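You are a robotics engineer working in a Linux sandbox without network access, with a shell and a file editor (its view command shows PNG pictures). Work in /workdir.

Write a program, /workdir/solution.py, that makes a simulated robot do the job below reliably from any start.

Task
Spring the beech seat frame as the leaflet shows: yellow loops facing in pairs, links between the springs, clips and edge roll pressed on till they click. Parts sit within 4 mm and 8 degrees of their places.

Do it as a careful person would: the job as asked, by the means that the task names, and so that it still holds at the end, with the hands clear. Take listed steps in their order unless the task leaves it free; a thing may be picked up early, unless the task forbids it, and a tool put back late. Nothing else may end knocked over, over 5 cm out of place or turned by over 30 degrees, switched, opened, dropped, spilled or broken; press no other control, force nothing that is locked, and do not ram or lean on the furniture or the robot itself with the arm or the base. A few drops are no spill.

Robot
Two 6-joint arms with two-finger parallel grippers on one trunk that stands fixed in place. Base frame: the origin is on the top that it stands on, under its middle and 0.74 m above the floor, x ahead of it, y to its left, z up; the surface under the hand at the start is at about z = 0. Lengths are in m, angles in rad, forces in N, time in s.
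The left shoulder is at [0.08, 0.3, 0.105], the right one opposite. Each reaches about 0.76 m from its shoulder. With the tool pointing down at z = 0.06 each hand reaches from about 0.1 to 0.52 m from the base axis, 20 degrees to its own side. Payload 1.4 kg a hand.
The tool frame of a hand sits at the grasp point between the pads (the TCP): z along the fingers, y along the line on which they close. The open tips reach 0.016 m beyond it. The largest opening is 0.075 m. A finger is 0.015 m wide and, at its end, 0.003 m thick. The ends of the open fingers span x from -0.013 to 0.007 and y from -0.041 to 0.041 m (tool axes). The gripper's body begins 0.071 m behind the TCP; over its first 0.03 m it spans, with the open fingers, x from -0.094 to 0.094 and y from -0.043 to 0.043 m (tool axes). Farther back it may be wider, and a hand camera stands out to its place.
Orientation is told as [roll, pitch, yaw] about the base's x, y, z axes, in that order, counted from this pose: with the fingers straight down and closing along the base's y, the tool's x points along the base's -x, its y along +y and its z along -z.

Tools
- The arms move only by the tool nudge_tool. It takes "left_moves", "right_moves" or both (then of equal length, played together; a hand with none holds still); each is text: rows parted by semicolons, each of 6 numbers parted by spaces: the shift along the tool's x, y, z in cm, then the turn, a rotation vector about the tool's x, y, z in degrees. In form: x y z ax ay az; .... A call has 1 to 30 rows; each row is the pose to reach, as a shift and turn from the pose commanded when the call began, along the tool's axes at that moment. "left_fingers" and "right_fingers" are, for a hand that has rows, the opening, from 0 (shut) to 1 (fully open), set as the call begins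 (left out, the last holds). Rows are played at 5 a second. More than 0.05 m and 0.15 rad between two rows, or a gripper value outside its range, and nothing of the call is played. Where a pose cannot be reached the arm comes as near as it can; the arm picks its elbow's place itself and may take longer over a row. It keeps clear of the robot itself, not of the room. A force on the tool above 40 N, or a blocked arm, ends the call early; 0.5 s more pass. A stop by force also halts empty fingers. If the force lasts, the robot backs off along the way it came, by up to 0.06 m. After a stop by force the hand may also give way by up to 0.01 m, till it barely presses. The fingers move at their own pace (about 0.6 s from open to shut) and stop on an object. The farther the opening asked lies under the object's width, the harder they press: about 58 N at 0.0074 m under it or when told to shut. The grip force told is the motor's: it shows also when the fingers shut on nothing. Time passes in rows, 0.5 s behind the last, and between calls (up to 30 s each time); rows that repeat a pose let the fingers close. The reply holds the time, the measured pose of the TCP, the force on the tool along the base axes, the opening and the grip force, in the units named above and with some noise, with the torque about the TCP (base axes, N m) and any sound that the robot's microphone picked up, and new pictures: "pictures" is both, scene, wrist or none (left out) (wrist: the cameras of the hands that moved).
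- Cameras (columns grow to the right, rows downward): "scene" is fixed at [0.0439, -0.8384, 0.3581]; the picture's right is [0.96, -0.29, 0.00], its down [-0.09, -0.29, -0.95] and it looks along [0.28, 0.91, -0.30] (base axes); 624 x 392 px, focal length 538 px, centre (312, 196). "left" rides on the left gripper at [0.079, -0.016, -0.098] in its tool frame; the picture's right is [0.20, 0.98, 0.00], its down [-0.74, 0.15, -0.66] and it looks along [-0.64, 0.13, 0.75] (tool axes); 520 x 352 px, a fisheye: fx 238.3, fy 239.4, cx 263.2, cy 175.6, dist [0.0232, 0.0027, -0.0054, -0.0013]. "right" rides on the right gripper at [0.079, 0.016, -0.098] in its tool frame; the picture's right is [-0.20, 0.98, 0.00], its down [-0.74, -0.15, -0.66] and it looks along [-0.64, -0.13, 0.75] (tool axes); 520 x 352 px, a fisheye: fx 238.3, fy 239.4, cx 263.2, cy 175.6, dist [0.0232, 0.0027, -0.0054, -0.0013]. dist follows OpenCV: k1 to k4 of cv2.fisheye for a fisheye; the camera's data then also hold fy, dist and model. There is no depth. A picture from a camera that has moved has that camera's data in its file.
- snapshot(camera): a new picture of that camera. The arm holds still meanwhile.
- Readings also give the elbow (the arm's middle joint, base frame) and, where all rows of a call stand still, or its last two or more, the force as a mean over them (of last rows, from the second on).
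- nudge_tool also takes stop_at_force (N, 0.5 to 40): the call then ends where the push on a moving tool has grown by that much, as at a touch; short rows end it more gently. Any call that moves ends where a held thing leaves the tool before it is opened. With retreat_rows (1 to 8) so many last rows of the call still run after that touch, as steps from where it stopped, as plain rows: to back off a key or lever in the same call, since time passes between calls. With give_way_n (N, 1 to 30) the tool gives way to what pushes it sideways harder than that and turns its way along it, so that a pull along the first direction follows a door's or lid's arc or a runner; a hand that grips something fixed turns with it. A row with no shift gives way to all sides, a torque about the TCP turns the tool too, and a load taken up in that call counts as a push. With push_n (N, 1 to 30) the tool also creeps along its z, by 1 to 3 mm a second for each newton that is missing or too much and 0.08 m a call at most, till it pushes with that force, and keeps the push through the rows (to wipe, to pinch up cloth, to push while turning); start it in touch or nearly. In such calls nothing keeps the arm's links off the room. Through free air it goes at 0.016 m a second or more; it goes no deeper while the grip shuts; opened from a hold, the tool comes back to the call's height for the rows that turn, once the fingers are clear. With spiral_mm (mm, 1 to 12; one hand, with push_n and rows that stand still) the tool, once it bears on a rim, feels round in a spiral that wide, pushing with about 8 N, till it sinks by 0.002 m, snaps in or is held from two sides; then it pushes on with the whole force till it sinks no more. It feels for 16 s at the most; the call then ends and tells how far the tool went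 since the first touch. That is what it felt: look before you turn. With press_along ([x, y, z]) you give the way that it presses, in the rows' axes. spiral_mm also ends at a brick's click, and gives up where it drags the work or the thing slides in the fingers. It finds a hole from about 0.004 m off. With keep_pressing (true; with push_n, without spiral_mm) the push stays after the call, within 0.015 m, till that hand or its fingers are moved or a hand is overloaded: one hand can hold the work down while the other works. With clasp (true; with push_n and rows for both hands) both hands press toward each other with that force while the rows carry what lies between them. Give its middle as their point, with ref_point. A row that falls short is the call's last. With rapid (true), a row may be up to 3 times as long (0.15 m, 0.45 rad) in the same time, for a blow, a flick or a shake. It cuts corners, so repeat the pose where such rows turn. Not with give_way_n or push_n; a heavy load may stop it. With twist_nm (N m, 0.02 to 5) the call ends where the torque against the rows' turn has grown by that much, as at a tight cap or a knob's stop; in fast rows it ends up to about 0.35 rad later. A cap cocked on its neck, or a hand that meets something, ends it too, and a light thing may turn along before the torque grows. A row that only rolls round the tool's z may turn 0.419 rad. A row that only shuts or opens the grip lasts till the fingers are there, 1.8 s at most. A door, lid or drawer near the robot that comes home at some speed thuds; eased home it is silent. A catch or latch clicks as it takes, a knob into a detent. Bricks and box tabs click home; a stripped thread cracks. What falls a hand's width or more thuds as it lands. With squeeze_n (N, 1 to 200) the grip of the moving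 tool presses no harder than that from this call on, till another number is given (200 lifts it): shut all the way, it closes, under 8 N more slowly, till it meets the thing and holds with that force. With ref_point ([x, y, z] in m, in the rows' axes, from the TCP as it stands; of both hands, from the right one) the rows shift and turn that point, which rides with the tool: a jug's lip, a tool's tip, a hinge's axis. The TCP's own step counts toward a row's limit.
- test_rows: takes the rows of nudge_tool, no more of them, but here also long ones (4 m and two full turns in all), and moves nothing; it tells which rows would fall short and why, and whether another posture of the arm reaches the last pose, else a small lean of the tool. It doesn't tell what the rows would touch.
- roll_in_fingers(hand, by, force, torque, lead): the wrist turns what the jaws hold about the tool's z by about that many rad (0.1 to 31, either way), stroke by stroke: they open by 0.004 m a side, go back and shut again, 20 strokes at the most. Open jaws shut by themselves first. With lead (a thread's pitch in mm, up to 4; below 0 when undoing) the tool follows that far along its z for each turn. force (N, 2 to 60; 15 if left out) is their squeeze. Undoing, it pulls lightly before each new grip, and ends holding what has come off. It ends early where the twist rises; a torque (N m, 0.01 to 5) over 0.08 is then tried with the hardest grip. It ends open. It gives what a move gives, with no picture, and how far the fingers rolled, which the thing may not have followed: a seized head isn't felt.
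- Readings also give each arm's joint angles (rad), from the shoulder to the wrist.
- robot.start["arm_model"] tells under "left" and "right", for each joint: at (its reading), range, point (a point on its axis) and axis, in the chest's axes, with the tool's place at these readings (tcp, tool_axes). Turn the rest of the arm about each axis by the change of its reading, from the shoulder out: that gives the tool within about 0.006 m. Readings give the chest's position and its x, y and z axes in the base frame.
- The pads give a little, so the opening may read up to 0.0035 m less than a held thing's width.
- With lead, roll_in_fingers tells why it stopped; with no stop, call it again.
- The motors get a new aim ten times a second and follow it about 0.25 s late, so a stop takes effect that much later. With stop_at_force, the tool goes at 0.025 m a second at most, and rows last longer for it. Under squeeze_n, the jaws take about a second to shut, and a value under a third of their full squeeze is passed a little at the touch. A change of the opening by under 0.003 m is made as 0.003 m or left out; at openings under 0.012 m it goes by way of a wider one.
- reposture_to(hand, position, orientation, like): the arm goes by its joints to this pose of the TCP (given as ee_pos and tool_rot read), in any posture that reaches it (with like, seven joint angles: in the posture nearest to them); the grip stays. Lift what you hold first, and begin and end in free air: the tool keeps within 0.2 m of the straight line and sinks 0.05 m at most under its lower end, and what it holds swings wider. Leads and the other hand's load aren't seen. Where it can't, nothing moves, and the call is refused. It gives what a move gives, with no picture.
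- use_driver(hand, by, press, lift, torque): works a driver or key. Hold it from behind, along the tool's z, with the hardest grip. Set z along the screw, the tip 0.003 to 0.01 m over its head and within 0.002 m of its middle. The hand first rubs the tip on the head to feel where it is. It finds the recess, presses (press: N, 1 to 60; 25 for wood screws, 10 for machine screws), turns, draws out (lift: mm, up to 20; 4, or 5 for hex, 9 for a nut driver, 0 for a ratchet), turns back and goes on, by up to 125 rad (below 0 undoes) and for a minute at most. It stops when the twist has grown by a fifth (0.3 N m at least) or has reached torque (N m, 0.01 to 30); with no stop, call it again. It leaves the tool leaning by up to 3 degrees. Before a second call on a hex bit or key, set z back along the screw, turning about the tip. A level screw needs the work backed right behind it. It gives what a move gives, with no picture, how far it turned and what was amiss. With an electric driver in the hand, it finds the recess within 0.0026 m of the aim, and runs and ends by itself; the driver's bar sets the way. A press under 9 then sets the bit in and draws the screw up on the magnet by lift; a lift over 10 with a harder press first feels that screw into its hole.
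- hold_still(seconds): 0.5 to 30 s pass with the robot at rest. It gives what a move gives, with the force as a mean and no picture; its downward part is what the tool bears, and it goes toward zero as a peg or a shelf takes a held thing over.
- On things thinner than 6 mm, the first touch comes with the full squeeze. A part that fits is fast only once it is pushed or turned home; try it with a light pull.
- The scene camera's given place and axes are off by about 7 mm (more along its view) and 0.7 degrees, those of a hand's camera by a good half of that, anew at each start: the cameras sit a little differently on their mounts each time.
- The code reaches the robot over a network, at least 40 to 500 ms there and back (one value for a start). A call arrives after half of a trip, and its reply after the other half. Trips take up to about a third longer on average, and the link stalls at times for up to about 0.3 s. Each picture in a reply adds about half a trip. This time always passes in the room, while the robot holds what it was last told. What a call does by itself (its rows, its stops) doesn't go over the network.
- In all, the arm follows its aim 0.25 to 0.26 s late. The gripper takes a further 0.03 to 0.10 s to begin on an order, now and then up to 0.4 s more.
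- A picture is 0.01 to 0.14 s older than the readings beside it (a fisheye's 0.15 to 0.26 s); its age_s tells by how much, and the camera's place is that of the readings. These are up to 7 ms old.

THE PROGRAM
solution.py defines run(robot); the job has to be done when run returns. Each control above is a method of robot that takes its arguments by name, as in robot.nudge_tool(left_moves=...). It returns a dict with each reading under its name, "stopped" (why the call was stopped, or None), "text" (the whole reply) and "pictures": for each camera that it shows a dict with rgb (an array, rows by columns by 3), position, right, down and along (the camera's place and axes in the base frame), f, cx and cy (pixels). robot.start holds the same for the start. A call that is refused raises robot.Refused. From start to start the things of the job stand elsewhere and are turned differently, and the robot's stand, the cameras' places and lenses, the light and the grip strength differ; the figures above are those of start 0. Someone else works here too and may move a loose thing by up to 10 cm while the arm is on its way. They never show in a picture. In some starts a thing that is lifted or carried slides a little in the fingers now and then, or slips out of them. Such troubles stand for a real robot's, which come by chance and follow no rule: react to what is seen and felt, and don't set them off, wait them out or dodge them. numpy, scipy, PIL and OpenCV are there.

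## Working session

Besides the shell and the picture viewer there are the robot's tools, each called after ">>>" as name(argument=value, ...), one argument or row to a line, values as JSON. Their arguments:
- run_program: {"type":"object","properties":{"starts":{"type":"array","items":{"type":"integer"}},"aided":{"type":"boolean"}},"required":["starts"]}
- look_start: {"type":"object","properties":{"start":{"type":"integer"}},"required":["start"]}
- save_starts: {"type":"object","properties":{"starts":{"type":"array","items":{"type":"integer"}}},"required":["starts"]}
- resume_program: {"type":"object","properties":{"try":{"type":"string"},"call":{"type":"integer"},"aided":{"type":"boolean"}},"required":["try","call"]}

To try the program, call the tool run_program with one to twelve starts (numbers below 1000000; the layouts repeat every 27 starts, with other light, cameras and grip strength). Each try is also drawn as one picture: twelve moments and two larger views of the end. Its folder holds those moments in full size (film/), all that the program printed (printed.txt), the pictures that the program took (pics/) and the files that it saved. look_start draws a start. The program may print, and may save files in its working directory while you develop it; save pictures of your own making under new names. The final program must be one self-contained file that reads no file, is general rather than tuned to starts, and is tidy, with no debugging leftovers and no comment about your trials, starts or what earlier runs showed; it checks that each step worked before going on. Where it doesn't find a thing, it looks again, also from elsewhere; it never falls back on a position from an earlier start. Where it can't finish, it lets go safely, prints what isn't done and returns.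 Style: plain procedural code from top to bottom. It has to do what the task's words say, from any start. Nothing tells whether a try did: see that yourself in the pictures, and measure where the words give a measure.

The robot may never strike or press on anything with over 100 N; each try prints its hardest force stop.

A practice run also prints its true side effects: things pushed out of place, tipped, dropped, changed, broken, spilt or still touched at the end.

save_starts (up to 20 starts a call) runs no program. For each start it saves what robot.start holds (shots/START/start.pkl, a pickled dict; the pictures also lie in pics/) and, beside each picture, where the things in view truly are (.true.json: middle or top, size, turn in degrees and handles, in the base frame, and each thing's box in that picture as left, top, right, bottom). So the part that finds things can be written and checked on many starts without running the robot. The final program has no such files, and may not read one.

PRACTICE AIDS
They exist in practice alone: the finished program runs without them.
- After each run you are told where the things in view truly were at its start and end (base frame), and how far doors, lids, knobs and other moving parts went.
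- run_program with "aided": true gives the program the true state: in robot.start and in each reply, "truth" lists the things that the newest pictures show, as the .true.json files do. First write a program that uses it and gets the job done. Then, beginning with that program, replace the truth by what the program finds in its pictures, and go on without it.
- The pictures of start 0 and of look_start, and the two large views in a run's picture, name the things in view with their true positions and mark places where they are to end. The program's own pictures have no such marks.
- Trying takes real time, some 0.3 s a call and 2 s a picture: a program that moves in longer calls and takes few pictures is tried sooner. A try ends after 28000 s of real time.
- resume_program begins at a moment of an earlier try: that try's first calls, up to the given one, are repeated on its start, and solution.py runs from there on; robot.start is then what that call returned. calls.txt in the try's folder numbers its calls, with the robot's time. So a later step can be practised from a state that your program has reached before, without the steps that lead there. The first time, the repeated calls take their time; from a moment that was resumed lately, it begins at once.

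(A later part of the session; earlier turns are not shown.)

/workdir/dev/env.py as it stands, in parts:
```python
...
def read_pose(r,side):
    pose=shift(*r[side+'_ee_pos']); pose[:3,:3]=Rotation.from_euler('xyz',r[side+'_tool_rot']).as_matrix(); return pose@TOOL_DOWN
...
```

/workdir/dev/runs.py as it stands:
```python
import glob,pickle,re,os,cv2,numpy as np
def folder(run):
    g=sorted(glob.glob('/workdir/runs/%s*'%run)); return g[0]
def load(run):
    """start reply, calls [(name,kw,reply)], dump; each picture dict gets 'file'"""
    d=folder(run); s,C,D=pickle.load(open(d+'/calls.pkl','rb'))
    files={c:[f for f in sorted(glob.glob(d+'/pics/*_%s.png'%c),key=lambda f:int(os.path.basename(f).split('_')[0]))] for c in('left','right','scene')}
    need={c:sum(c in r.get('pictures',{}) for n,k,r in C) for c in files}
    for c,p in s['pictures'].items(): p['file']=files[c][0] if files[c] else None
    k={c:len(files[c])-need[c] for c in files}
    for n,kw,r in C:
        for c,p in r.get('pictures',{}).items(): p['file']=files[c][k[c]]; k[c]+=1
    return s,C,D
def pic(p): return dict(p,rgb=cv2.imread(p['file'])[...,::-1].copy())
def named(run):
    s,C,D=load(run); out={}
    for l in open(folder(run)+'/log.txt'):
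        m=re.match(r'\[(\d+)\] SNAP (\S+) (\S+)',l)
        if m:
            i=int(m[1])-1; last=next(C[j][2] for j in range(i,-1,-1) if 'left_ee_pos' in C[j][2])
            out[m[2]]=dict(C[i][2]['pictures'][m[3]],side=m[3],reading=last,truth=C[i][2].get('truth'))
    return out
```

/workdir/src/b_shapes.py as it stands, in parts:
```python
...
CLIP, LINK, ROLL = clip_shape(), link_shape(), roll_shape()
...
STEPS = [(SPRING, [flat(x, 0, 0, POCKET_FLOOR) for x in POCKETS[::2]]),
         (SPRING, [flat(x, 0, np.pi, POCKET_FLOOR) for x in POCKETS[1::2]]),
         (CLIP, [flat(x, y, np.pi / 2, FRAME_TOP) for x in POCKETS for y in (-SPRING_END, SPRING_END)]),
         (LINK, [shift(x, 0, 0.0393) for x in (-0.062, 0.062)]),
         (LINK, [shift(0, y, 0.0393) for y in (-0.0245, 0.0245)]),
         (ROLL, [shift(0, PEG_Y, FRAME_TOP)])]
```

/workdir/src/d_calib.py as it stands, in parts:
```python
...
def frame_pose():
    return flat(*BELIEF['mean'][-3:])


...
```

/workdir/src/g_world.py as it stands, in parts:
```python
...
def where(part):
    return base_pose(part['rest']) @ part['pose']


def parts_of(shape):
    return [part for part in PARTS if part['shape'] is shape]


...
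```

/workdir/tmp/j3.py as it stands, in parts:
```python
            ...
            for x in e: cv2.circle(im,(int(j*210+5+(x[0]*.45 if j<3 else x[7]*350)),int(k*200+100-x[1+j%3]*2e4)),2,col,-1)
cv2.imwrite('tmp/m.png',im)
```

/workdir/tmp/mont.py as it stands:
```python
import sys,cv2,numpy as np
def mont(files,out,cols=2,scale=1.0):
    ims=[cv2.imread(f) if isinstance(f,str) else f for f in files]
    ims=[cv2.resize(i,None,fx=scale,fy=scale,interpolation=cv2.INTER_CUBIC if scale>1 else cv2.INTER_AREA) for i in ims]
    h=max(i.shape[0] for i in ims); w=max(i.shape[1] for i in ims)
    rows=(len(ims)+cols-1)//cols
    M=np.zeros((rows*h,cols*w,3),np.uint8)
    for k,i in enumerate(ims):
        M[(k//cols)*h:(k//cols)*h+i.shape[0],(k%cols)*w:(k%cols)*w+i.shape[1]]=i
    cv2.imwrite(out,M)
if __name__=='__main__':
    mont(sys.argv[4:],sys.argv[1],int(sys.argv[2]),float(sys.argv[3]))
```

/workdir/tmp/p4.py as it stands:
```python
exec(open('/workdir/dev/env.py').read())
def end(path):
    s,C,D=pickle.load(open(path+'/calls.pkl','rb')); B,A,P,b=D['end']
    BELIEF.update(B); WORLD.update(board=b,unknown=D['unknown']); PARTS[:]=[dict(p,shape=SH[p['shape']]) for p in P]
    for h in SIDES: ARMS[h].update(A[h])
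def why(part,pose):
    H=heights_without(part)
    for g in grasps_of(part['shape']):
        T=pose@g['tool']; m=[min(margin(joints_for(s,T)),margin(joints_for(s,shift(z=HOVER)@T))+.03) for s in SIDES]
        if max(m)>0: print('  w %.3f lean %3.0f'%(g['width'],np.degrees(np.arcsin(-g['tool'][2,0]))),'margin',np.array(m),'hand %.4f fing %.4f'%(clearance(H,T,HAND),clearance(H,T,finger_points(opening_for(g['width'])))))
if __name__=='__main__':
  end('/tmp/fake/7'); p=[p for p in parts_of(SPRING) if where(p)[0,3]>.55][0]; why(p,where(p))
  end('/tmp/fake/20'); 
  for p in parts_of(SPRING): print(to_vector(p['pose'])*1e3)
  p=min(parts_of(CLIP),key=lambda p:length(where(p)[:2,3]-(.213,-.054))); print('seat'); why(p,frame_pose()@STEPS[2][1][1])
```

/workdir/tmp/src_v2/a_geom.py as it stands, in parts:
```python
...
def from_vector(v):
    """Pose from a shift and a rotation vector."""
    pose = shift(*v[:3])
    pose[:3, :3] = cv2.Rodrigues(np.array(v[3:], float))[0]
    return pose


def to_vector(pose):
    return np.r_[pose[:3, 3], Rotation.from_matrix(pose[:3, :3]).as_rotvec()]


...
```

```bash
cd /workdir && cat > tmp/p5.py <<'E'
exec(open('/workdir/tmp/p4.py').read().split("if __name__")[0])
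end('runs/023_start16')
print('frame',to_vector(frame_pose())[[0,1,5]])
for p in parts_of(LINK):
    print('LINK',p['rest'],to_vector(where(p))[[0,1,5]].round(3))
p=[p for p in parts_of(LINK) if p['rest']=='table'][0]
for s in STEPS[4][1]:
    print('seat',(frame_pose()@s)[:3,3]); why(p,frame_pose()@s)
E
python3 tmp/p5.py
```

```text
frame [ 0.43  0.1  -1.66]
LINK frame [ 0.42  0.04 -1.65]
LINK frame [0.43 0.16 1.48]
LINK table [ 0.51 -0.23 -1.6 ]
LINK table [ 0.51 -0.2  -1.55]
seat [0.4  0.1  0.04]
  w 0.018 lean -15 margin [ 0.03 -0.45] hand 0.0470 fing 0.0088
  w 0.018 lean -10 margin [ 0.09 -0.46] hand 0.0542 fing 0.0098
  w 0.018 lean  -5 margin [ 0.15 -0.47] hand 0.0610 fing 0.0107
  w 0.018 lean  -0 margin [ 0.21 -0.48] hand 0.0673 fing 0.0115
  w 0.018 lean   5 margin [ 0.26 -0.5 ] hand 0.0738 fing 0.0132
  w 0.018 lean  10 margin [ 0.31 -0.53] hand 0.0686 fing 0.0215
  w 0.018 lean  15 margin [ 0.36 -0.55] hand 0.0594 fing 0.0352
  w 0.018 lean  20 margin [ 0.4  -0.58] hand 0.0538 fing 0.0373
  w 0.018 lean  25 margin [ 0.44 -0.61] hand 0.0447 fing 0.0392
  w 0.018 lean  30 margin [ 0.48 -0.64] hand 0.0353 fing 0.0394
  w 0.018 lean  35 margin [ 0.52 -0.68] hand 0.0257 fing 0.0368
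  w 0.018 lean  40 margin [ 0.55 -0.72] hand 0.0257 fing 0.0223
  w 0.018 lean  45 margin [ 0.58 -0.76] hand 0.0160 fing 0.0199
  w 0.018 lean -40 margin [ 0.4  -0.53] hand 0.0141 fing -0.0043
  w 0.018 lean -35 margin [ 0.37 -0.47] hand 0.0139 fing -0.0013
  w 0.018 lean -30 margin [ 0.35 -0.41] hand 0.0225 fing 0.0016
  w 0.018 lean -25 margin [ 0.32 -0.36] hand 0.0309 fing 0.0045
  w 0.018 lean -20 margin [ 0.28 -0.3 ] hand 0.0389 fing 0.0073
  w 0.018 lean -15 margin [ 0.25 -0.25] hand 0.0466 fing 0.0099
  w 0.018 lean -10 margin [ 0.22 -0.19] hand 0.0539 fing 0.0124
  w 0.018 lean  -5 margin [ 0.18 -0.17] hand 0.0606 fing 0.0147
  w 0.018 lean  -0 margin [ 0.15 -0.17] hand 0.0669 fing 0.0169
  w 0.018 lean   5 margin [ 0.11 -0.17] hand 0.0734 fing 0.0194
  w 0.018 lean  10 margin [ 0.07 -0.17] hand 0.0686 fing 0.0326
  w 0.018 lean  15 margin [ 0.02 -0.17] hand 0.0594 fing 0.0351
  w 0.018 lean  30 margin [-0.14  0.28] hand 0.0373 fing 0.0398
  w 0.018 lean  35 margin [-0.23  0.53] hand 0.0279 fing 0.0249
  w 0.018 lean  40 margin [-0.33  0.71] hand 0.0184 fing 0.0227
  w 0.018 lean  45 margin [-0.44  0.87] hand 0.0087 fing 0.0203
  w 0.064 lean  -5 margin [ 0.02 -0.17] hand 0.0651 fing 0.0000
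  w 0.064 lean  -0 margin [ 0.15 -0.17] hand 0.0669 fing 0.0009
  w 0.064 lean   5 margin [ 0.28 -0.17] hand 0.0690 fing 0.0025
  w 0.064 lean  10 margin [ 0.39 -0.17] hand 0.0739 fing 0.0041
  w 0.064 lean  15 margin [ 0.51 -0.17] hand 0.0739 fing 0.0055
  w 0.064 lean  20 margin [ 0.62 -0.17] hand 0.0659 fing 0.0069
  w 0.064 lean  25 margin [ 0.73 -0.17] hand 0.0558 fing 0.0081
  w 0.064 lean  30 margin [ 0.85 -0.14] hand 0.0455 fing 0.0099
  w 0.064 lean  35 margin [0.96 0.09] hand 0.0350 fing 0.0095
  w 0.064 lean  40 margin [0.97 0.35] hand 0.0243 fing 0.0089
  w 0.064 lean  45 margin [0.88 0.52] hand 0.0136 fing 0.0083
  w 0.064 lean -40 margin [-0.53  0.1 ] hand 0.0199 fing -0.0026
  w 0.064 lean -35 margin [-0.52  0.1 ] hand 0.0287 fing -0.0032
  w 0.064 lean -30 margin [-0.52  0.1 ] hand 0.0372 fing -0.0040
  w 0.064 lean -25 margin [-0.52  0.09] hand 0.0456 fing -0.0047
  w 0.064 lean -20 margin [-0.53  0.08] hand 0.0536 fing 0.0046
  w 0.064 lean -15 margin [-0.54  0.07] hand 0.0613 fing 0.0038
seat [0.45 0.1  0.04]
  w 0.018 lean  -0 margin [ 0.06 -0.41] hand 0.0673 fing 0.0173
  w 0.018 lean   5 margin [ 0.12 -0.43] hand 0.0738 fing 0.0196
  w 0.018 lean  10 margin [ 0.18 -0.46] hand 0.0686 fing 0.0216
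  w 0.018 lean  15 margin [ 0.23 -0.48] hand 0.0639 fing 0.0234
  w 0.018 lean  20 margin [ 0.28 -0.51] hand 0.0551 fing 0.0250
  w 0.018 lean  25 margin [ 0.33 -0.55] hand 0.0464 fing 0.0417
  w 0.018 lean  30 margin [ 0.37 -0.58] hand 0.0373 fing 0.0394
  w 0.018 lean  35 margin [ 0.41 -0.62] hand 0.0279 fing 0.0245
  w 0.018 lean  40 margin [ 0.45 -0.66] hand 0.0183 fing 0.0223
  w 0.018 lean  45 margin [ 0.48 -0.7 ] hand 0.0086 fing 0.0199
  w 0.018 lean -40 margin [ 0.41 -0.51] hand 0.0052 fing -0.0043
  w 0.018 lean -35 margin [ 0.39 -0.45] hand 0.0139 fing -0.0013
  w 0.018 lean -30 margin [ 0.36 -0.39] hand 0.0225 fing 0.0016
  w 0.018 lean -25 margin [ 0.33 -0.33] hand 0.0309 fing 0.0045
  w 0.018 lean -20 margin [ 0.31 -0.28] hand 0.0389 fing 0.0073
  w 0.018 lean -15 margin [ 0.28 -0.22] hand 0.0466 fing 0.0087
  w 0.018 lean -10 margin [ 0.25 -0.17] hand 0.0539 fing 0.0096
  w 0.018 lean  -5 margin [ 0.22 -0.17] hand 0.0606 fing 0.0105
  w 0.018 lean  -0 margin [ 0.18 -0.17] hand 0.0669 fing 0.0114
  w 0.018 lean   5 margin [ 0.11 -0.17] hand 0.0734 fing 0.0130
  w 0.018 lean  10 margin [ 0.04 -0.17] hand 0.0686 fing 0.0214
  w 0.018 lean  40 margin [-0.58  0.33] hand 0.0158 fing 0.0227
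  w 0.018 lean  45 margin [-0.64  0.55] hand 0.0058 fing 0.0203
  w 0.064 lean   5 margin [ 0.12 -0.17] hand 0.0664 fing 0.0013
  w 0.064 lean  10 margin [ 0.28 -0.17] hand 0.0654 fing 0.0076
  w 0.064 lean  15 margin [ 0.42 -0.17] hand 0.0639 fing 0.0087
  w 0.064 lean  20 margin [ 0.56 -0.17] hand 0.0539 fing 0.0059
  w 0.064 lean  25 margin [ 0.69 -0.17] hand 0.0438 fing 0.0054
  w 0.064 lean  30 margin [ 0.82 -0.17] hand 0.0335 fing 0.0048
  w 0.064 lean  35 margin [ 0.95 -0.17] hand 0.0230 fing 0.0040
  w 0.064 lean  40 margin [ 1.08 -0.14] hand 0.0123 fing 0.0032
  w 0.064 lean  45 margin [1.04 0.26] hand 0.0016 fing 0.0023
  w 0.064 lean -30 margin [-0.6  0. ] hand 0.0322 fing -0.0047
  w 0.064 lean -25 margin [-0.6  0. ] hand 0.0427 fing -0.0036
```

View /workdir/runs/023_start20/film.png

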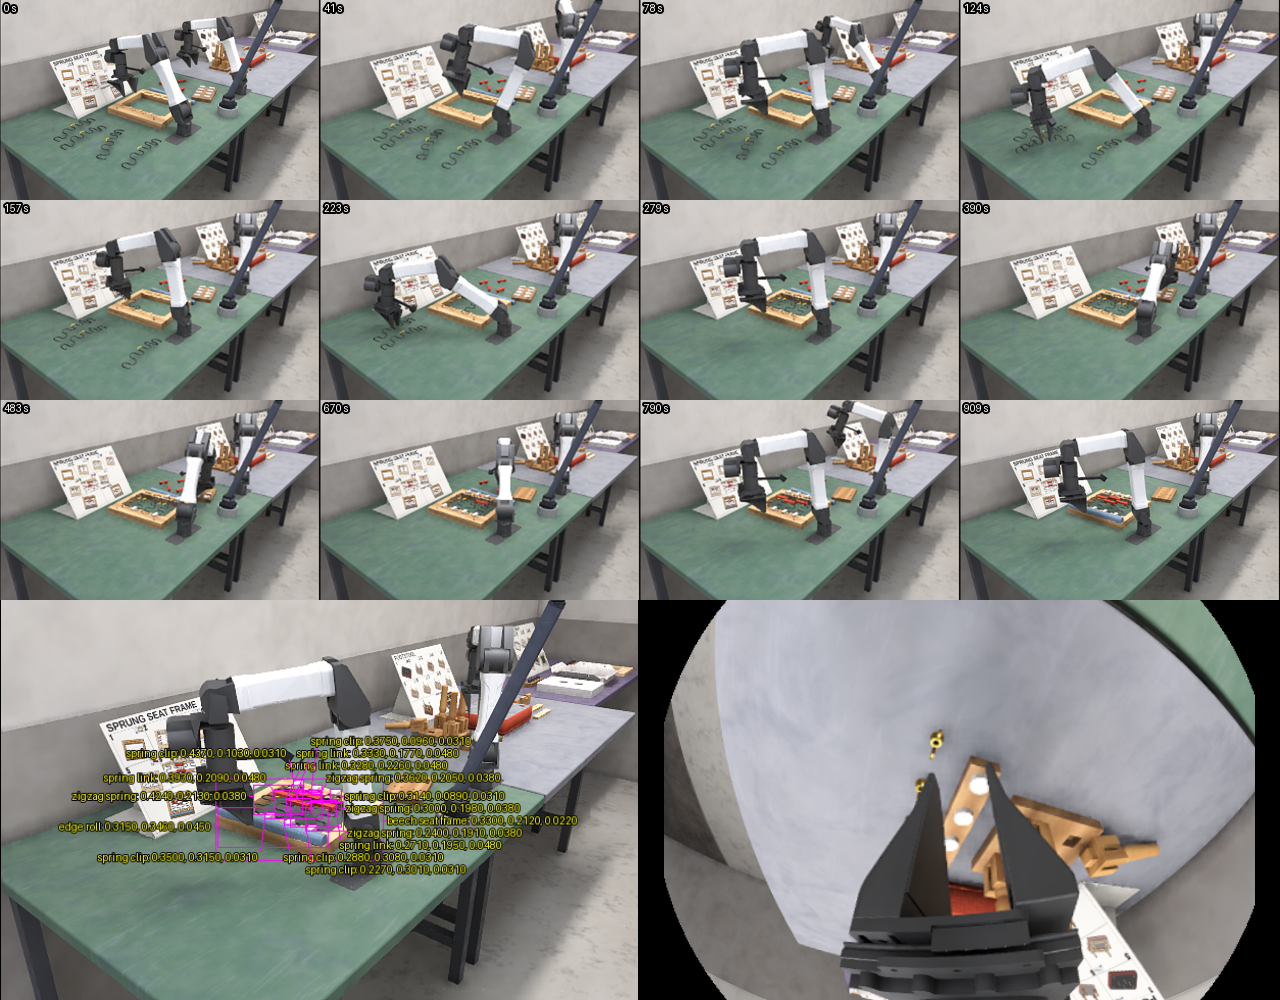

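```bash
cd /workdir && ls runs/023_start20/film runs/023_start20/pics | head -40 | tr '\n' ' '; echo; head -50 runs/023_start20/calls.txt | cut -c1-70 | tr '\n' '|' | cut -c1-2500; echo; head -45 runs/023_start20/log.txt | grep -v learn | cut -c1-160
```

```text
runs/023_start20/film: 00_0s.png 01_41s.png 02_78s.png 03_124s.png 04_157s.png 05_223s.png 06_279s.png 07_390s.png 08_483s.png 09_670s.png 10_790s.png 11_909s.png  runs/023_start20/pics: 000_left.json 000_left.png 000_right.json 000_right.png 000_scene.json 000_scene.png 005_left.json 005_left.png 008_right.json 008_right.png 010_left.json 010_left.png 013_right.json 013_right.png 015_left.json 015_left.png 018_right.json 018_right.png 021_left.json 021_left.png 023_right.json 023_right.png 026_left.json 026_left.png 028_right.json 
1 0.9 s reposture_to|2 1.7 s reposture_to|3 5.8 s nudge_tool|4 5.9 s snapshot|5 11.6 s nudge_tool|6 11.7 s snapshot|7 15.3 s nudge_tool|8 15.4 s snapshot|9 20.4 s nudge_tool|10 20.5 s snapshot|11 23.6 s nudge_tool|12 23.8 s snapshot|13 27.7 s nudge_tool|14 27.8 s snapshot|15 32.8 s nudge_tool|16 32.9 s snapshot|17 37.0 s nudge_tool|18 37.2 s snapshot|19 41.1 s nudge_tool|20 41.2 s snapshot|21 44.6 s nudge_tool|22 44.7 s snapshot|23 55.4 s nudge_tool|24 61.0 s nudge_tool|25 61.1 s snapshot|26 65.2 s nudge_tool|27 65.4 s snapshot|28 69.5 s nudge_tool|29 69.6 s snapshot|30 73.7 s nudge_tool|31 77.8 s nudge_tool|32 81.8 s nudge_tool|33 81.9 s snapshot|34 86.0 s nudge_tool|35 86.2 s snapshot|36 91.3 s nudge_tool|37 91.5 s snapshot|38 102.0 s nudge_tool|39 107.6 s nudge_tool|40 111.9 s nudge_tool|41 112.0 s snapshot|42 116.0 s nudge_tool|43 117.8 s nudge_tool|44 119.8 s nudge_tool|45 124.0 s nudge_tool|46 124.2 s snapshot|47 128.5 s nudge_tool|48 130.3 s nudge_tool|49 132.2 s nudge_tool|50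 134.2 s nudge_tool|

[0] mount left 0.96 [-5.8694 -0.9625  1.6037  3.3584  1.9219  0.0488]
[1] mount right 0.98 [-3.6472 -1.5966  1.3426 -1.6283  0.0863  1.0429]
[22] no frame 0.0 0
[22] no frame 0.0 0
[22] no frame 0.0 0
[30] swing 2
[33] swing 2
[37]   found spring [0.226 0.567 0.497] 0.93 0.91
[37]   found spring [0.075 0.532 0.132] 0.83 0.99
[37]   found spring [0.348 0.608 0.035] 0.87 0.82
[37]   found spring [0.434 0.594 0.165] 0.72 0.93
[37]   found link [ 0.429 -0.223  1.208] 0.97 1.0
[37]   found link [ 0.41  -0.06   2.346] 0.97 0.98
[37]   found link [ 0.339 -0.084 -1.697] 0.92 1.0
[37]   found link [ 0.503 -0.119  1.274] 0.98 0.93
[37]   found edge roll [0.323 0.023 0.016] 0.89 0.98
[37]   found board [ 0.197 -0.122 -2.813]
[37] ===== spring left cost 2.5 False width 0.0285 lean -0 at [-0.  0.] [0.226 0.567 0.497] [0.031 0.   ]
[37] swing tight [ 9.9 15.7  9.3  9.5 15.3  8.3  7.8  8.9  7.2]
[41] track spring [(0.98, 196, 4)]
[43] GRIP spring left off [ 0.3  0.1  0.1  0.3  1.8 -3.5] width 0.0275
[46] held (0.97, 176, [0.4, 0.0, -0.3, -1.4, -9.7, -1.6])
[49] ===== spring left cost 0.0 True width 0.0285 lean -0 at [ 0. -0.] [ 0.249  0.674 -0.436] [0.031 0.   ]
[54] track spring [(0.98, 187, 2)]
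[56] GRIP spring left off [-0.  -1.  -0.4  2.   0.1  0.3] width 0.0277
[60] held (0.93, 150, [-2.5, -0.0, -0.7, 8.4, 14.8, -1.0])
[60] ALIGN depth -26.9 [ -0.6   1.3  31.4   9.3 -17.8  -2.3] [0. 0.]
[62] held (0.86, 139, [-2.5, 0.0, -0.5, 9.0, 17.5, 0.8])
[62] ALIGN depth 4.7 [ 0.7  0.  -0.2  0.6 -0.8 -3.1] [0. 0.]
```

```bash
cd /workdir && cat > tmp/q1.py <<'E'
import cv2,numpy as np,glob
d='runs/023_start20/'
ims=[]
for f in ['film/00_0s.png','film/01_41s.png','film/02_78s.png']:
    im=cv2.imread(d+f); h,w=im.shape[:2]
    ims.append(cv2.resize(im[0:int(h*.5),int(w*.5):w],(520,352),interpolation=cv2.INTER_CUBIC))
for f in sorted(glob.glob(d+'pics/0[0-3]*_right.png'))[:6]:
    im=cv2.imread(f); cv2.putText(im,f[-13:],(5,18),0,.6,(0,255,255),1); ims.append(im)
m=np.vstack([np.hstack(ims[i:i+3]) for i in (0,3,6)])
cv2.imwrite('tmp/m.png',cv2.resize(m,None,fx=.85,fy=.85,interpolation=cv2.INTER_AREA))
E
python3 tmp/q1.py
```

```text
(no output)
```

View /workdir/tmp/m.png

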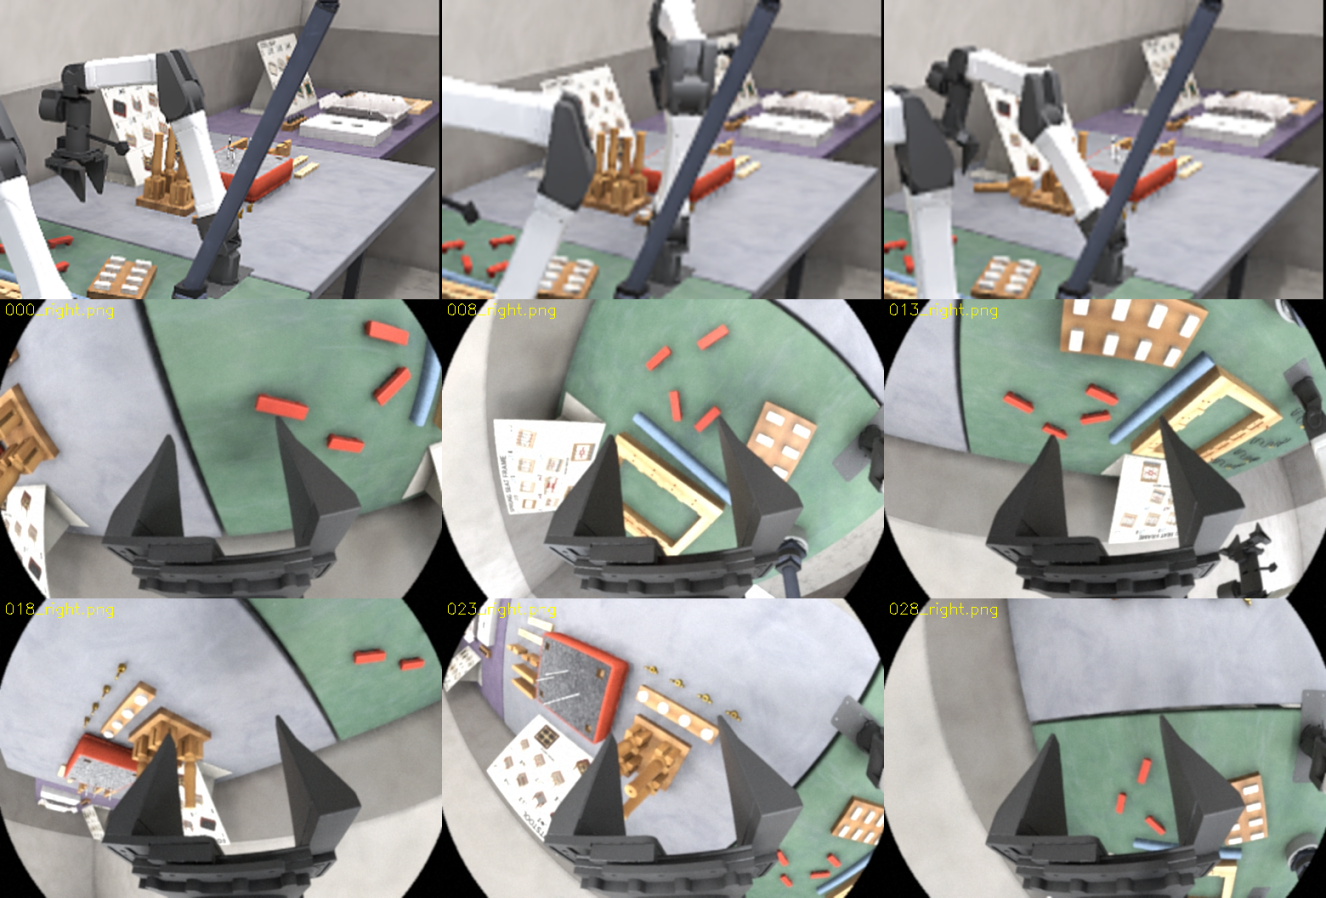

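```bash
cd /workdir && cat tmp/r1.py | head -30; python3 tmp/r1.py 023_start20 30 31 2>&1 | tail -32 | cut -c1-150 | awk 'NR%2==0'; python3 - <<'E'
import json,glob,numpy as np
own=('zigzag','spring','edge','beech','clip')
for s in range(27):
    best={}
    for f in glob.glob(f'/workdir/shots/{s}/pics/*.true.json')+glob.glob(f'/workdir/shots/{s}/*.true.json'):
        d=json.load(open(f)); d=d if isinstance(d,list) else d.get('things',d)
        for t in d:
            n=t.get('name'); 
            if not any(o in n for o in own):
                p=t.get('middle') or t.get('centre') or t.get('top'); r=min(np.hypot(p[0]-.06,p[1]-y) for y in(.3,-.3))
                best[(n,tuple(p))]=r
    print(s,[(k[0],k[1],round(v,2)) for k,v in sorted(best.items(),key=lambda kv:kv[1])[:2]])
E
```

```text
exec(open('/workdir/dev/env.py').read())
log=lambda *a:None
r,a,b=sys.argv[1],int(sys.argv[2]),int(sys.argv[3])
v=at(r,a); side=v['side']; s,C,D=_R[r]; H=heights_without(min(PARTS,key=lambda p:apart(where(p),v['tool']))); a=v['call']; F0=frame_pose()
cmd=forward(side,ARMS[side]['command'])
nxt=[x for x in D['views'] if x[0]>=b][0][1][2]; held=[p for p in nxt if p['rest']==side]
for i in range(a+1,b+1):
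    n,k,rep=C[i-1]
    if n=='reposture_to':
        cmd=shift(*k['position']); cmd[:3,:3]=Rotation.from_euler('xyz',k['orientation']).as_matrix(); cmd=cmd@TOOL_DOWN; print(i,'anchor')
    if n!='nudge_tool' or side+'_moves' not in k: continue
    rows=np.array([x.split() for x in k[side+'_moves'].split(';')],float)/np.repeat([100,180/np.pi],3); c0=cmd
    print('call',i,len(rows),'t',rep['time'],'F',rep[side+'_force'])
    for j,x in enumerate(rows):
        cmd=c0@from_vector(x); q=inverse(side,cmd); T=true_tool(side,q)
        if j%2==0 and len(rows)>6:
            o=''
            if held:
                P=np.concatenate(solids(SH[held[0]['shape']])); o='part low %.3f clear %.3f'%(apply(T@held[0]['pose'],P)[:,2].min(),clearance(H,T@held[0]['pose'],P))
            print('   ',q,T[:3,3],'hand %.3f'%clearance(H,T,HAND),o)
  File "/workdir/tmp/r1.py", line 4, in <module>
                                                              ~~~^^^^^^^^^^^^^^^^^^^^^^^^^^^^^^^^^^^^^^^^^^^^^^
0 []
1 []
2 []
3 []
4 []
5 []
6 []
7 []
8 []
9 []
10 []
11 []
12 []
13 []
14 []
15 []
16 []
17 []
18 []
19 []
20 []
21 []
22 []
23 []
24 []
25 []
26 []
```

```bash
cd /workdir && cat > tmp/r2.py <<'E'
exec(open('/workdir/dev/env.py').read())
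r,a,b,side=sys.argv[1],int(sys.argv[2]),int(sys.argv[3]),sys.argv[4]
s,C,D=runs.load(r)
for i in range(a,b+1):
    n,k,rep=C[i-1]
    if n!='nudge_tool' or side+'_moves' not in k: continue
    prev=C[i-2][2] if side+'_ee_pos' in C[i-2][2] else [c[2] for c in C[:i-1] if side+'_ee_pos' in c[2]][-1]
    c0=read_pose(prev,side)
    rows=np.array([x.split() for x in k[side+'_moves'].split(';')],float)/np.repeat([100,180/np.pi],3)
    P=np.array([(c0@from_vector(x))[:3,3] for x in rows]); print(i,len(rows),P[::3].round(2).tolist())
E
python3 tmp/r2.py 023_start20 22 38 right; ls shots/20 shots/20/pics; head -c 600 shots/20/pics/*right.true.json
```

```text
23 28 [[0.36, -0.4, 0.3], [0.37, -0.42, 0.29], [0.37, -0.44, 0.27], [0.37, -0.47, 0.25], [0.35, -0.5, 0.23], [0.32, -0.52, 0.21], [0.28, -0.53, 0.19], [0.24, -0.52, 0.17], [0.2, -0.51, 0.16], [0.2, -0.51, 0.16]]
31 17 [[0.2, -0.51, 0.16], [0.25, -0.59, 0.15], [0.31, -0.68, 0.15], [0.39, -0.64, 0.14], [0.47, -0.53, 0.14], [0.52, -0.41, 0.14]]
32 17 [[0.54, -0.32, 0.14], [0.5, -0.19, 0.13], [0.43, -0.08, 0.13], [0.34, 0.0, 0.13], [0.23, 0.06, 0.12], [0.19, 0.07, 0.12]]
34 16 [[0.19, 0.08, 0.13], [0.2, 0.08, 0.12], [0.23, 0.09, 0.12], [0.25, 0.09, 0.12], [0.27, 0.08, 0.12], [0.27, 0.08, 0.12]]
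36 19 [[0.26, 0.08, 0.13], [0.22, -0.01, 0.13], [0.23, -0.02, 0.13], [0.24, -0.03, 0.13], [0.25, -0.03, 0.13], [0.28, -0.01, 0.13], [0.3, 0.02, 0.13]]
38 26 [[0.31, 0.04, 0.15], [0.35, 0.11, 0.21], [0.33, 0.07, 0.29], [0.32, 0.06, 0.29], [0.25, -0.04, 0.27], [0.26, -0.09, 0.27], [0.3, -0.13, 0.26], [0.33, -0.18, 0.26], [0.35, -0.24, 0.26]]
shots/20:
pics
start.pkl

shots/20/pics:
000_left.json
000_left.png
000_left.true.json
000_right.json
000_right.png
000_right.true.json
000_scene.json
000_scene.png
000_scene.true.json
{"time_s": 0.0, "things": [{"name": "beech seat frame", "centre": [0.331, 0.212, 0.022], "size": [0.32, 0.3, 0.044], "yaw": -173.0, "tilt": 0, "foot_top_z": [0.0, 0.044], "box": [491, 49, 538, 158]}, {"name": "zigzag spring", "centre": [0.101, 0.529, 0.01], "size": [0.046, 0.227, 0.022], "yaw": 7.0, "tilt": 0, "foot_top_z": [-0.001, 0.021]}, {"name": "zigzag spring", "centre": [0.248, 0.561, 0.01], "size": [0.046, 0.227, 0.022], "yaw": 27.0, "tilt": 0, "foot_top_z": [-0.001, 0.021]}, {"name": "zigzag spring", "centre": [0.374, 0.6, 0.01], "size": [0.046, 0.227, 0.022], "yaw": 1.0, "tilt": 0, "
```

```bash
cd /workdir
for r in $(ls runs | grep -E '^(019|020|021|022|023)'); do echo -n "$r: "; grep -E "learn .* chi [0-9]{3,}" runs/$r/log.txt | awk '{printf "%s%s ",$1,$5}' | cut -c1-150 | tr -d '\n'; echo -n " | "; grep -E "track" runs/$r/log.txt | grep -E "\(0\.[0-5][0-9]?, [0-9]+, [0-9]+\)" | awk '{printf "%s%s ",$1,$3}' | cut -c1-100|tr -d '\n'; echo; done; cat tmp/mc.py
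```

```text
019_start0:  | 
019_start1:  | 
019_start2:  | 
019_start4:  | 
020_start0:  | [106]board [120]board [268]link 
020_start1: [32]371.6  | [166]board 
020_start5:  | [264]link 
020_start6:  | [160]board 
021_start18:  | 
021_start6:  | 
021_start9: [61]15318.9  | 
022_start18: [117]171.7 [117]114.1  | 
023_start10:  | [100]board [170]board [272]link 
023_start12: [22]4455.6  | 
023_start13:  | [112]board 
023_start14:  | 
023_start15:  | [149]board 
023_start16:  | [115]board [148]board [181]board [311]link [317]link [335]link 
023_start17:  | 
023_start19:  | 
023_start20:  | [132]board 
023_start21:  | [304]link 
023_start7:  | [358]link 
023_start8:  | [178]board 
exec(open('/workdir/dev/env.py').read())
L=pickle.load(open('dev/layouts.pkl','rb')); rng=np.random.default_rng(1); WORLD['unknown']=np.zeros(MAP_POINTS.shape[:2],np.float32)
G={S['name']:grasps_of(S) for S in (SPRING,CLIP,LINK,ROLL)}; tot=bad=0
for k in range(27):
    out=[]
    for t in range(9):
        a=rng.uniform(0,6.28); d=rng.uniform(.04,.1)*(t>0); F=shift(d*np.cos(a),min(.05,max(-.05,d*np.sin(a))))@L[k]['frame']@turn(2,rng.normal()*.1*(t>0))
        c=apply(F,border(.16,.15,0,60,-.01))
        if min(length(c[:,:2]-b).min() for b in ((.06,.3),(.06,-.3),(0,0)))<.055: continue
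        H=relief([(FRAME,F)]); w=[]
        for S,seats in STEPS:
            for s in seats:
                c=effort([F@x for x in alike(S,s)],G[S['name']],H).min()
                if c>(2.5 if t==0 else NEVER): w.append('%s%.0f'%(S['name'][0],c))
        tot+=t>0; bad+=bool(w) and t>0
        if w: out.append((t>0,(F[:2,3]-L[k]['frame'][:2,3]).round(2).tolist(),' '.join(w)))
    if out: print(k,out)
print(bad,tot)
```

```bash
cd /workdir && cat dev/fake.py
```

```text
# offline stand-in: python3 dev/fake.py LAYOUT [events]; events like move:frame:12 (at pick n), drop:3, slip:5
import os,sys,pickle,runpy,time,numpy as np,cv2
from scipy.spatial.transform import Rotation as Ro
lay=int(sys.argv[1]); EV=[e.split(':') for e in sys.argv[2:]]
d='/tmp/fake/%d'%lay; os.makedirs(d,exist_ok=True); os.chdir(d)
g=runpy.run_path('/workdir/solution.py')['run'].__globals__; globals().update({k:v for k,v in g.items() if not k.startswith('_') and k!='run'})
L=pickle.load(open('/workdir/dev/layouts.pkl','rb'))[lay]; rng=np.random.default_rng(lay)
B=L['clips'][0]@shift(0.028,-0.069,-0.02)
W=dict(frame=L['frame'],board=B,table=np.eye(4))
P=[dict(shape=S,pose=X,on='table') for S,l in((SPRING,L['springs']),(LINK,L['links']),(ROLL,L['roll'])) for X in l]+[dict(shape=CLIP,pose=x,on='board') for x in SLOTS]
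COL=dict(wood=(215,180,135),white=(200,205,205),red=(190,60,45),blue=(90,125,165),dark=(45,45,45),hole=(40,30,20))
def at(p): return W[p['on']]@p['pose']
class R:
    Refused=KeyError
    def __init__(s):
        st=pickle.load(open(f'/workdir/shots/{lay}/start.pkl','rb')); s.st=st; s.w={}; s.cmd={}; s.M={}; s.t=0; s.picks=0; s.n=0; s.pics=0
        for h in SIDES: W[h]=s.cmd[h]=read_pose(st,h); s.w[h]=0.075; s.M[h]=inv(W[h])@camera_pose(st['pictures'][h])
        s.start=dict(s.reply(),pictures={h:s.pic(h) for h in SIDES})
    def pic(s,h):
        s.pics+=1; p=s.st['pictures'][h]; C=W[h]@s.M[h]; im=np.zeros((704,1040,3),np.uint8); im[:]=(88,110,92)
        v=dict(camera=C,dist=np.array(p['dist']),focal=2*np.array([p['f'],p['fy']]),centre=2*np.array([p['cx'],p['cy']])+.5)
        def poly(c,col):
            if ((c-C[:3,3])@C[:3,2]).max()<0.01: return
            cv2.fillPoly(im,[np.round((project(v,rim(v,c,3)[0]))*16).astype(np.int32)],col,shift=4)
        def show(S,X):
            for c in S.get('pieces',()): poly(apply(X,c),COL[S['colour']])
            for c,k in S.get('details',()): poly(apply(X,c),COL[k])
            if 'line' in S:
                l=apply(X,S['line']); px=np.round(project(v,l)*16).astype(int); z=length(l-C[:3,3])
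                for i in range(199):
                    if (l[i]-C[:3,3])@C[:3,2]>0.02: cv2.line(im,tuple(px[i]),tuple(px[i+1]),(225,190,50) if 94<=i<105 else (62,65,70),max(1,int(.004*v['focal'][0]/z[i])),shift=4)
        show(FRAME,W['frame']); show(BOARD,W['board'])
        for q in sorted(P,key=lambda q:at(q)[2,3]-0.01*length(at(q)[:3,3]-C[:3,3])):
            show(CLIP_BODY if q['shape'] is CLIP and q['on'] in('frame','board') else q['shape'],at(q))
        show(finger_shape(s.w[h]),W[h])
        im=cv2.GaussianBlur(cv2.resize(im,(520,352),interpolation=cv2.INTER_AREA),(0,0),.7)
        im=np.clip(im+rng.normal(size=im.shape)*2,0,255).astype(np.uint8)
        if os.environ.get('PICS'): cv2.imwrite('%03d.png'%s.n,im[...,::-1])
        return dict(p,rgb=im,position=C[:3,3],right=C[:3,0],down=C[:3,1],along=C[:3,2])
    def reply(s,heard=None,stopped=None):
        r=dict(stopped=stopped,text='time'+('\nheard: '+heard if heard else ''),pictures={},time=s.t); s.n+=1
        if heard: r['heard']=heard
        for h in SIDES:
            r.update({h+'_ee_pos':W[h][:3,3],h+'_tool_rot':Ro.from_matrix((W[h]@TOOL_DOWN)[:3,:3]).as_euler('xyz'),h+'_grip_width':s.w[h],h+'_grip_force':0,h+'_joint angles':[0]*7,h+'_force':[0,0,0]})
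        return r
    def snapshot(s,camera): s.n+=1; return dict(pictures={camera:s.pic(camera)},text='')
    def reposture_to(s,hand,position,orientation,like=None):
        X=shift(*position); X[:3,:3]=Ro.from_euler('xyz',orientation).as_matrix(); W[hand]=s.cmd[hand]=X@TOOL_DOWN; return s.reply()
    def test_rows(s,**k): return s.reply()
    def seat(s,p):
        for S,seats in STEPS:
            for x in seats:
                if S is p['shape']:
                    for y in alike(S,x):
                        e=to_vector(inv(W['frame']@y)@at(p))
                        if length(e[:2])<.012 and abs(e[5])<.3 and e[2]<0.016: return y,length(e[:2])
        return None,1
    def free(s,p,fall=False):
        y,e=s.seat(p)
        if e<0.003: p.update(on='frame',pose=y if p.get('home') or not p['shape']['clicks'] else shift(z=.004)@y)
        else:
            if not fall and at(p)[2,3]>0.006: print('DROPPED',p['shape']['name'],at(p)[:3,3])
            p.update(pose=level(at(p)),on='table')
    def nudge_tool(s,**k):
        heard=stopped=None
        for h in SIDES:
            if h+'_moves' not in k: continue
            held=next((p for p in P if p['on']==h),None); o=k.get(h+'_fingers')
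            if o is not None:
                assert 0<=o<=1
                if held and o*.075>s.w[h]: s.free(held); held=None
                if not held:
                    old,s.w[h]=s.w[h],o*.075
                    for p in P:
                        X=inv(W[h]@shift(0,0,.009))@at(p)
                        for G,w,_ in p['shape']['grips']:
                            mid=apply(X@G,np.array([0,0,p['shape']['tips']+.004]))
                            if o==0 and abs(mid[0])<.012 and abs(mid[2])<.012 and abs(mid[1])<(old-w)/2 and abs((X@G)[1,1])>.95 and not held:
                                held=p; p.update(pose=shift(0,-mid[1],0)@inv(W[h])@at(p),on=h,home=False); s.w[h]=w-.001; s.picks+=1; s.since=0
            rows=np.array([r.split() for r in k[h+'_moves'].split(';')],float)/np.repeat([100,180/np.pi],3); assert len(rows)<=30
            Q=[np.eye(4)]+[from_vector(v) for v in rows]; c0=s.cmd[h]; s.t+=.2*len(rows)+.7
            for a,b in zip(Q,Q[1:]):
                v=to_vector(inv(a)@b); assert length(v[:3])<=0.05 and length(v[3:])<=0.15,v
                W[h]=s.cmd[h]=c0@b
                if margin(inverse(h,W[h]))<-0.19: print('LIMIT',h,s.n,inverse(h,W[h]))
                if held and len(rows)>8:
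                    if not hasattr(s,'H') or s.H[0]!=(s.picks,): s.H=((s.picks,),relief([(FRAME,W['frame']),(BOARD,W['board'])]+[(p['shape'],at(p)) for p in P if p is not held]))
                    c=clearance(s.H[1],at(held),footprint(held['shape'],0)); v2=to_vector(inv(c0@a)@W[h]); mv=length((c0@a)[:2,3]-W[h][:2,3])
                    if c<0 and mv>0.015: print('SCRAPE',held['shape']['name'],s.n,round(c,3),W[h][:3,3].round(2))
                if held:
                    y,e=s.seat(held)
                    if y is not None and at(held)[2,3]<y[2,3]-0.003:
                        if at(held)[2,3]<y[2,3]-.004 and not held.get('home') and held['shape']['clicks']: held['home']=True; heard='snap'
                        W[h]=(W['frame']@y)@inv(held['pose']) if at(held)[2,3]<y[2,3]-.006 else W[h]
                    for e in EV:
                        if e[0] in('drop','slip') and int(e[1])==s.picks and W[h][2,3]>0.1:
                            EV.remove(e); print('event',e,held['shape']['name'])
                            if e[0]=='slip': held['pose']=PAD@from_vector([.002,0,.003,0,.1,0])@inv(PAD)@held['pose']
                            else: s.free(held,True); held=None; s.w[h]=0; stopped='lost'; break
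                    if stopped: break
                for p in P:
                    if not held and p['on']=='frame' and p['shape']['clicks'] and not p.get('home') and s.w[h]<.01:
                        tip=apply(inv(at(p))@W[h],np.array([0,0,.016]))
                        if abs(tip[1])<.01 and abs(tip[0])<np.concatenate(p['shape']['pieces'])[:,0].max() and tip[2]<0: p.update(home=True,pose=shift(z=-.004)@p['pose']); heard='snap'
            for e in EV:
                if e[0]=='move' and int(e[2])<=s.picks and not held and W[h][2,3]>0.1:
                    EV.remove(e); print('event',e); D=flat(*np.array(e[3:6],float))
                    if e[1] in W: W[e[1]]=shift(*D[:3,3])@W[e[1]]@turn(2,yaw_of(D))
                    else:
                        p=[p for p in P if p['shape']['name'].endswith(e[1]) and p['on']=='table'][-1]; p['pose']=shift(*D[:3,3])@p['pose']@turn(2,yaw_of(D))
        return s.reply(heard,stopped)
t=time.time(); r=R(); g['run'](r)
ok=sum(p['on']=='frame' and (p.get('home') or not p['shape']['clicks']) for p in P)
print('layout',lay,'in place',ok,'of 17; picks',r.picks,'calls',r.n,'pics',r.pics,'sim %.0f s, cpu %.0f s'%(r.t,time.time()-t))
```

```bash
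cd /workdir && time python3 tmp/mc.py | cut -c1-260; grep -h "track board" runs/023_*/log.txt | grep -E "\[\(0\.[0-5]" | cut -c1-120
```

```text
6 [(False, [0.0, 0.0], 'e4')]
9 [(True, [0.06, 0.01], 'e101'), (True, [0.05, 0.03], 'e101'), (True, [0.09, 0.01], 'e101'), (True, [0.08, 0.05], 'e101')]
13 [(True, [0.08, -0.02], 'c101')]
5 194
real	2m25.994s
user	2m26.092s
sys	0m0.040s
```

```bash
cd /workdir && for r in 15 16; do n=$(grep -n "stopped in" runs/023_start$r/log.txt | head -1 | cut -d: -f1); sed -n "$((n-6)),$((n+3))p" runs/023_start$r/log.txt | grep -v learn | cut -c1-420; echo; done; n=$(grep -n "out of reach" runs/023_start14/log.txt | head -1 | cut -d: -f1); sed -n "$((n-5)),$((n+8))p" runs/023_start14/log.txt | cut -c1-330; echo;  n=$(grep -n "NOT HOME" runs/023_start7/log.txt | head -1 | cut -d: -f1); sed -n "$((n-12)),$((n+10))p" runs/023_start7/log.txt | grep -v learn| cut -c1-170
```

```text
[119] held (0.74, 25, [0.2, -0.0, 0.0, 0.0, -0.3, -0.1])
[119] ALIGN depth -21.5 [-2.8 -0.9 35.5  2.5 20.2 -1.9] [0. 0.]
[121] held (0.79, 19, [0.3, -0.1, -0.0, 0.0, 0.8, -0.5])
[121] ALIGN depth 9.6 [-1.   0.2  4.4 -5.5  5.   4.1] [0. 0.]
[123] TEXT ['heard: snap', 'stops so far: 1', 'stopped in row 8 (right hand): the arm was blocked; the commanded pose is now the measured one'] stopped in row 8 (right hand): the arm was blocked; the commanded pose is now the measured one
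[124] TEXT ['stops so far: 1'] None
[125] TEXT ['stops so far: 1'] None
[126] TEXT ['stops so far: 1'] None

[223] held (0.73, 19, [0.5, 0.1, 0.0, -0.0, -0.3, 0.0])
[223] ALIGN depth 3.0 [  0.3   0.1  11.  -12.7   8.5   0.2] [-2.6 -1.7]
[225] held (0.73, 19, [0.8, 0.2, 0.2, -0.3, -1.7, 0.7])
[225] ALIGN depth 5.7 [  0.7   0.3   8.3 -10.    8.9  -2.1] [-2.4 -1.6]
[227] TEXT ['heard: snap', 'stops so far: 1', 'stopped in row 8 (right hand): the arm was blocked; the commanded pose is now the measured one'] stopped in row 8 (right hand): the arm was blocked; the commanded pose is now the measured one
[228] TEXT ['stops so far: 1'] None
[229] TEXT ['stops so far: 1'] None
[230] TEXT ['stops so far: 1'] None

[66] relocate 0.96 192 [-0.4 -0.2 -0.2 -4.8 -2.9 -1.1]
[66] ===== spring left cost 5.9 False width 0.0285 lean -35 at [-0.  0.] [ 0.166  0.316 -0.08 ] [0.093 0.   ]
[71] track spring [(0.98, 168, 1)]
[73] GRIP spring left off [ 0.2 -0.  -0.7 -3.4  4.3  1.8] width 0.0273
[74] swing 4
[76] TEXT ["left hand out of reach, approached as far as the arm can: row 21 (row 21: the arm would meet the robot's body; short by 0.005 m and 0.0 rad)"] None
[76] PLACING FAILED
[76] swing 6
[81] held (0.98, 179, [2.3, -0.1, -0.1, -4.5, 9.6, -0.9])
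[84] ===== spring left cost 0.7 True width 0.0285 lean 20 at [ 0. -0.] [0.353 0.422 2.302] [0.093 0.   ]
[89] track spring [(0.92, 184, 2)]
[91] GRIP spring left off [-0.3 -0.7  0.8  5.5  0.9 -0.6] width 0.0273
[94] learn left chi 7.2 share 0.96 322
[94] held (0.85, 140, [0.1, -0.0, -0.5, 4.9, -6.0, -0.2])

[77] held (0.65, 108, [-0.4, 0.0, 0.2, 7.8, -11.0, -1.2])
[80] ===== spring left cost 0.0 True width 0.0285 lean -0 at [ 0. -0.] [0.25  0.569 2.252] [0.093 0.   ]
[85] track spring [(0.98, 187, 0)]
[87] GRIP spring left off [-0.5  0.2  1.2  0.3 -1.2 -4. ] width 0.0276
[90] held (0.92, 151, [-0.2, -0.0, -0.3, -0.3, 10.6, 5.5])
[90] ALIGN depth -28.1 [  0.7   1.4  32.6   7.3 -12.5  -0.1] [0. 0.]
[92] held (0.96, 159, [-0.3, 0.1, 0.1, 11.9, 14.2, 4.3])
[92] ALIGN depth 4.1 [-3.  -0.5  0.4  6.2  3.8 -4.3] [0. 0.]
[95] relocate 0.98 186 [ 0.3  0.1 -0.6 -5.5 -8.8  0.2]
[95] NOT HOME
[95] ===== spring left cost 0.0 True width 0.0285 lean -5 at [-0.  0.] [0.376 0.153 1.505] [0.093 0.   ]
[100] relocate 0.91 179 [-0.4  0.1  0.2 -0.  -1.9  2.3]
[102] GRIP spring left off [ 0.6  0.   0.7  0.4 -0.9  1.9] width 0.0272
[105] held (0.91, 166, [1.1, -0.0, -0.1, -0.5, -1.5, 1.5])
[105] ALIGN depth -26.3 [-0.3  2.5 30.8  5.6 -6.4 -6.1] [0. 0.]
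[107] held (0.95, 172, [1.0, -0.0, 0.1, 0.2, -6.1, 2.8])
[107] ALIGN depth 3.8 [ 2.2  0.1  0.7 -4.2 -0.4  0.6] [0. 0.]
```

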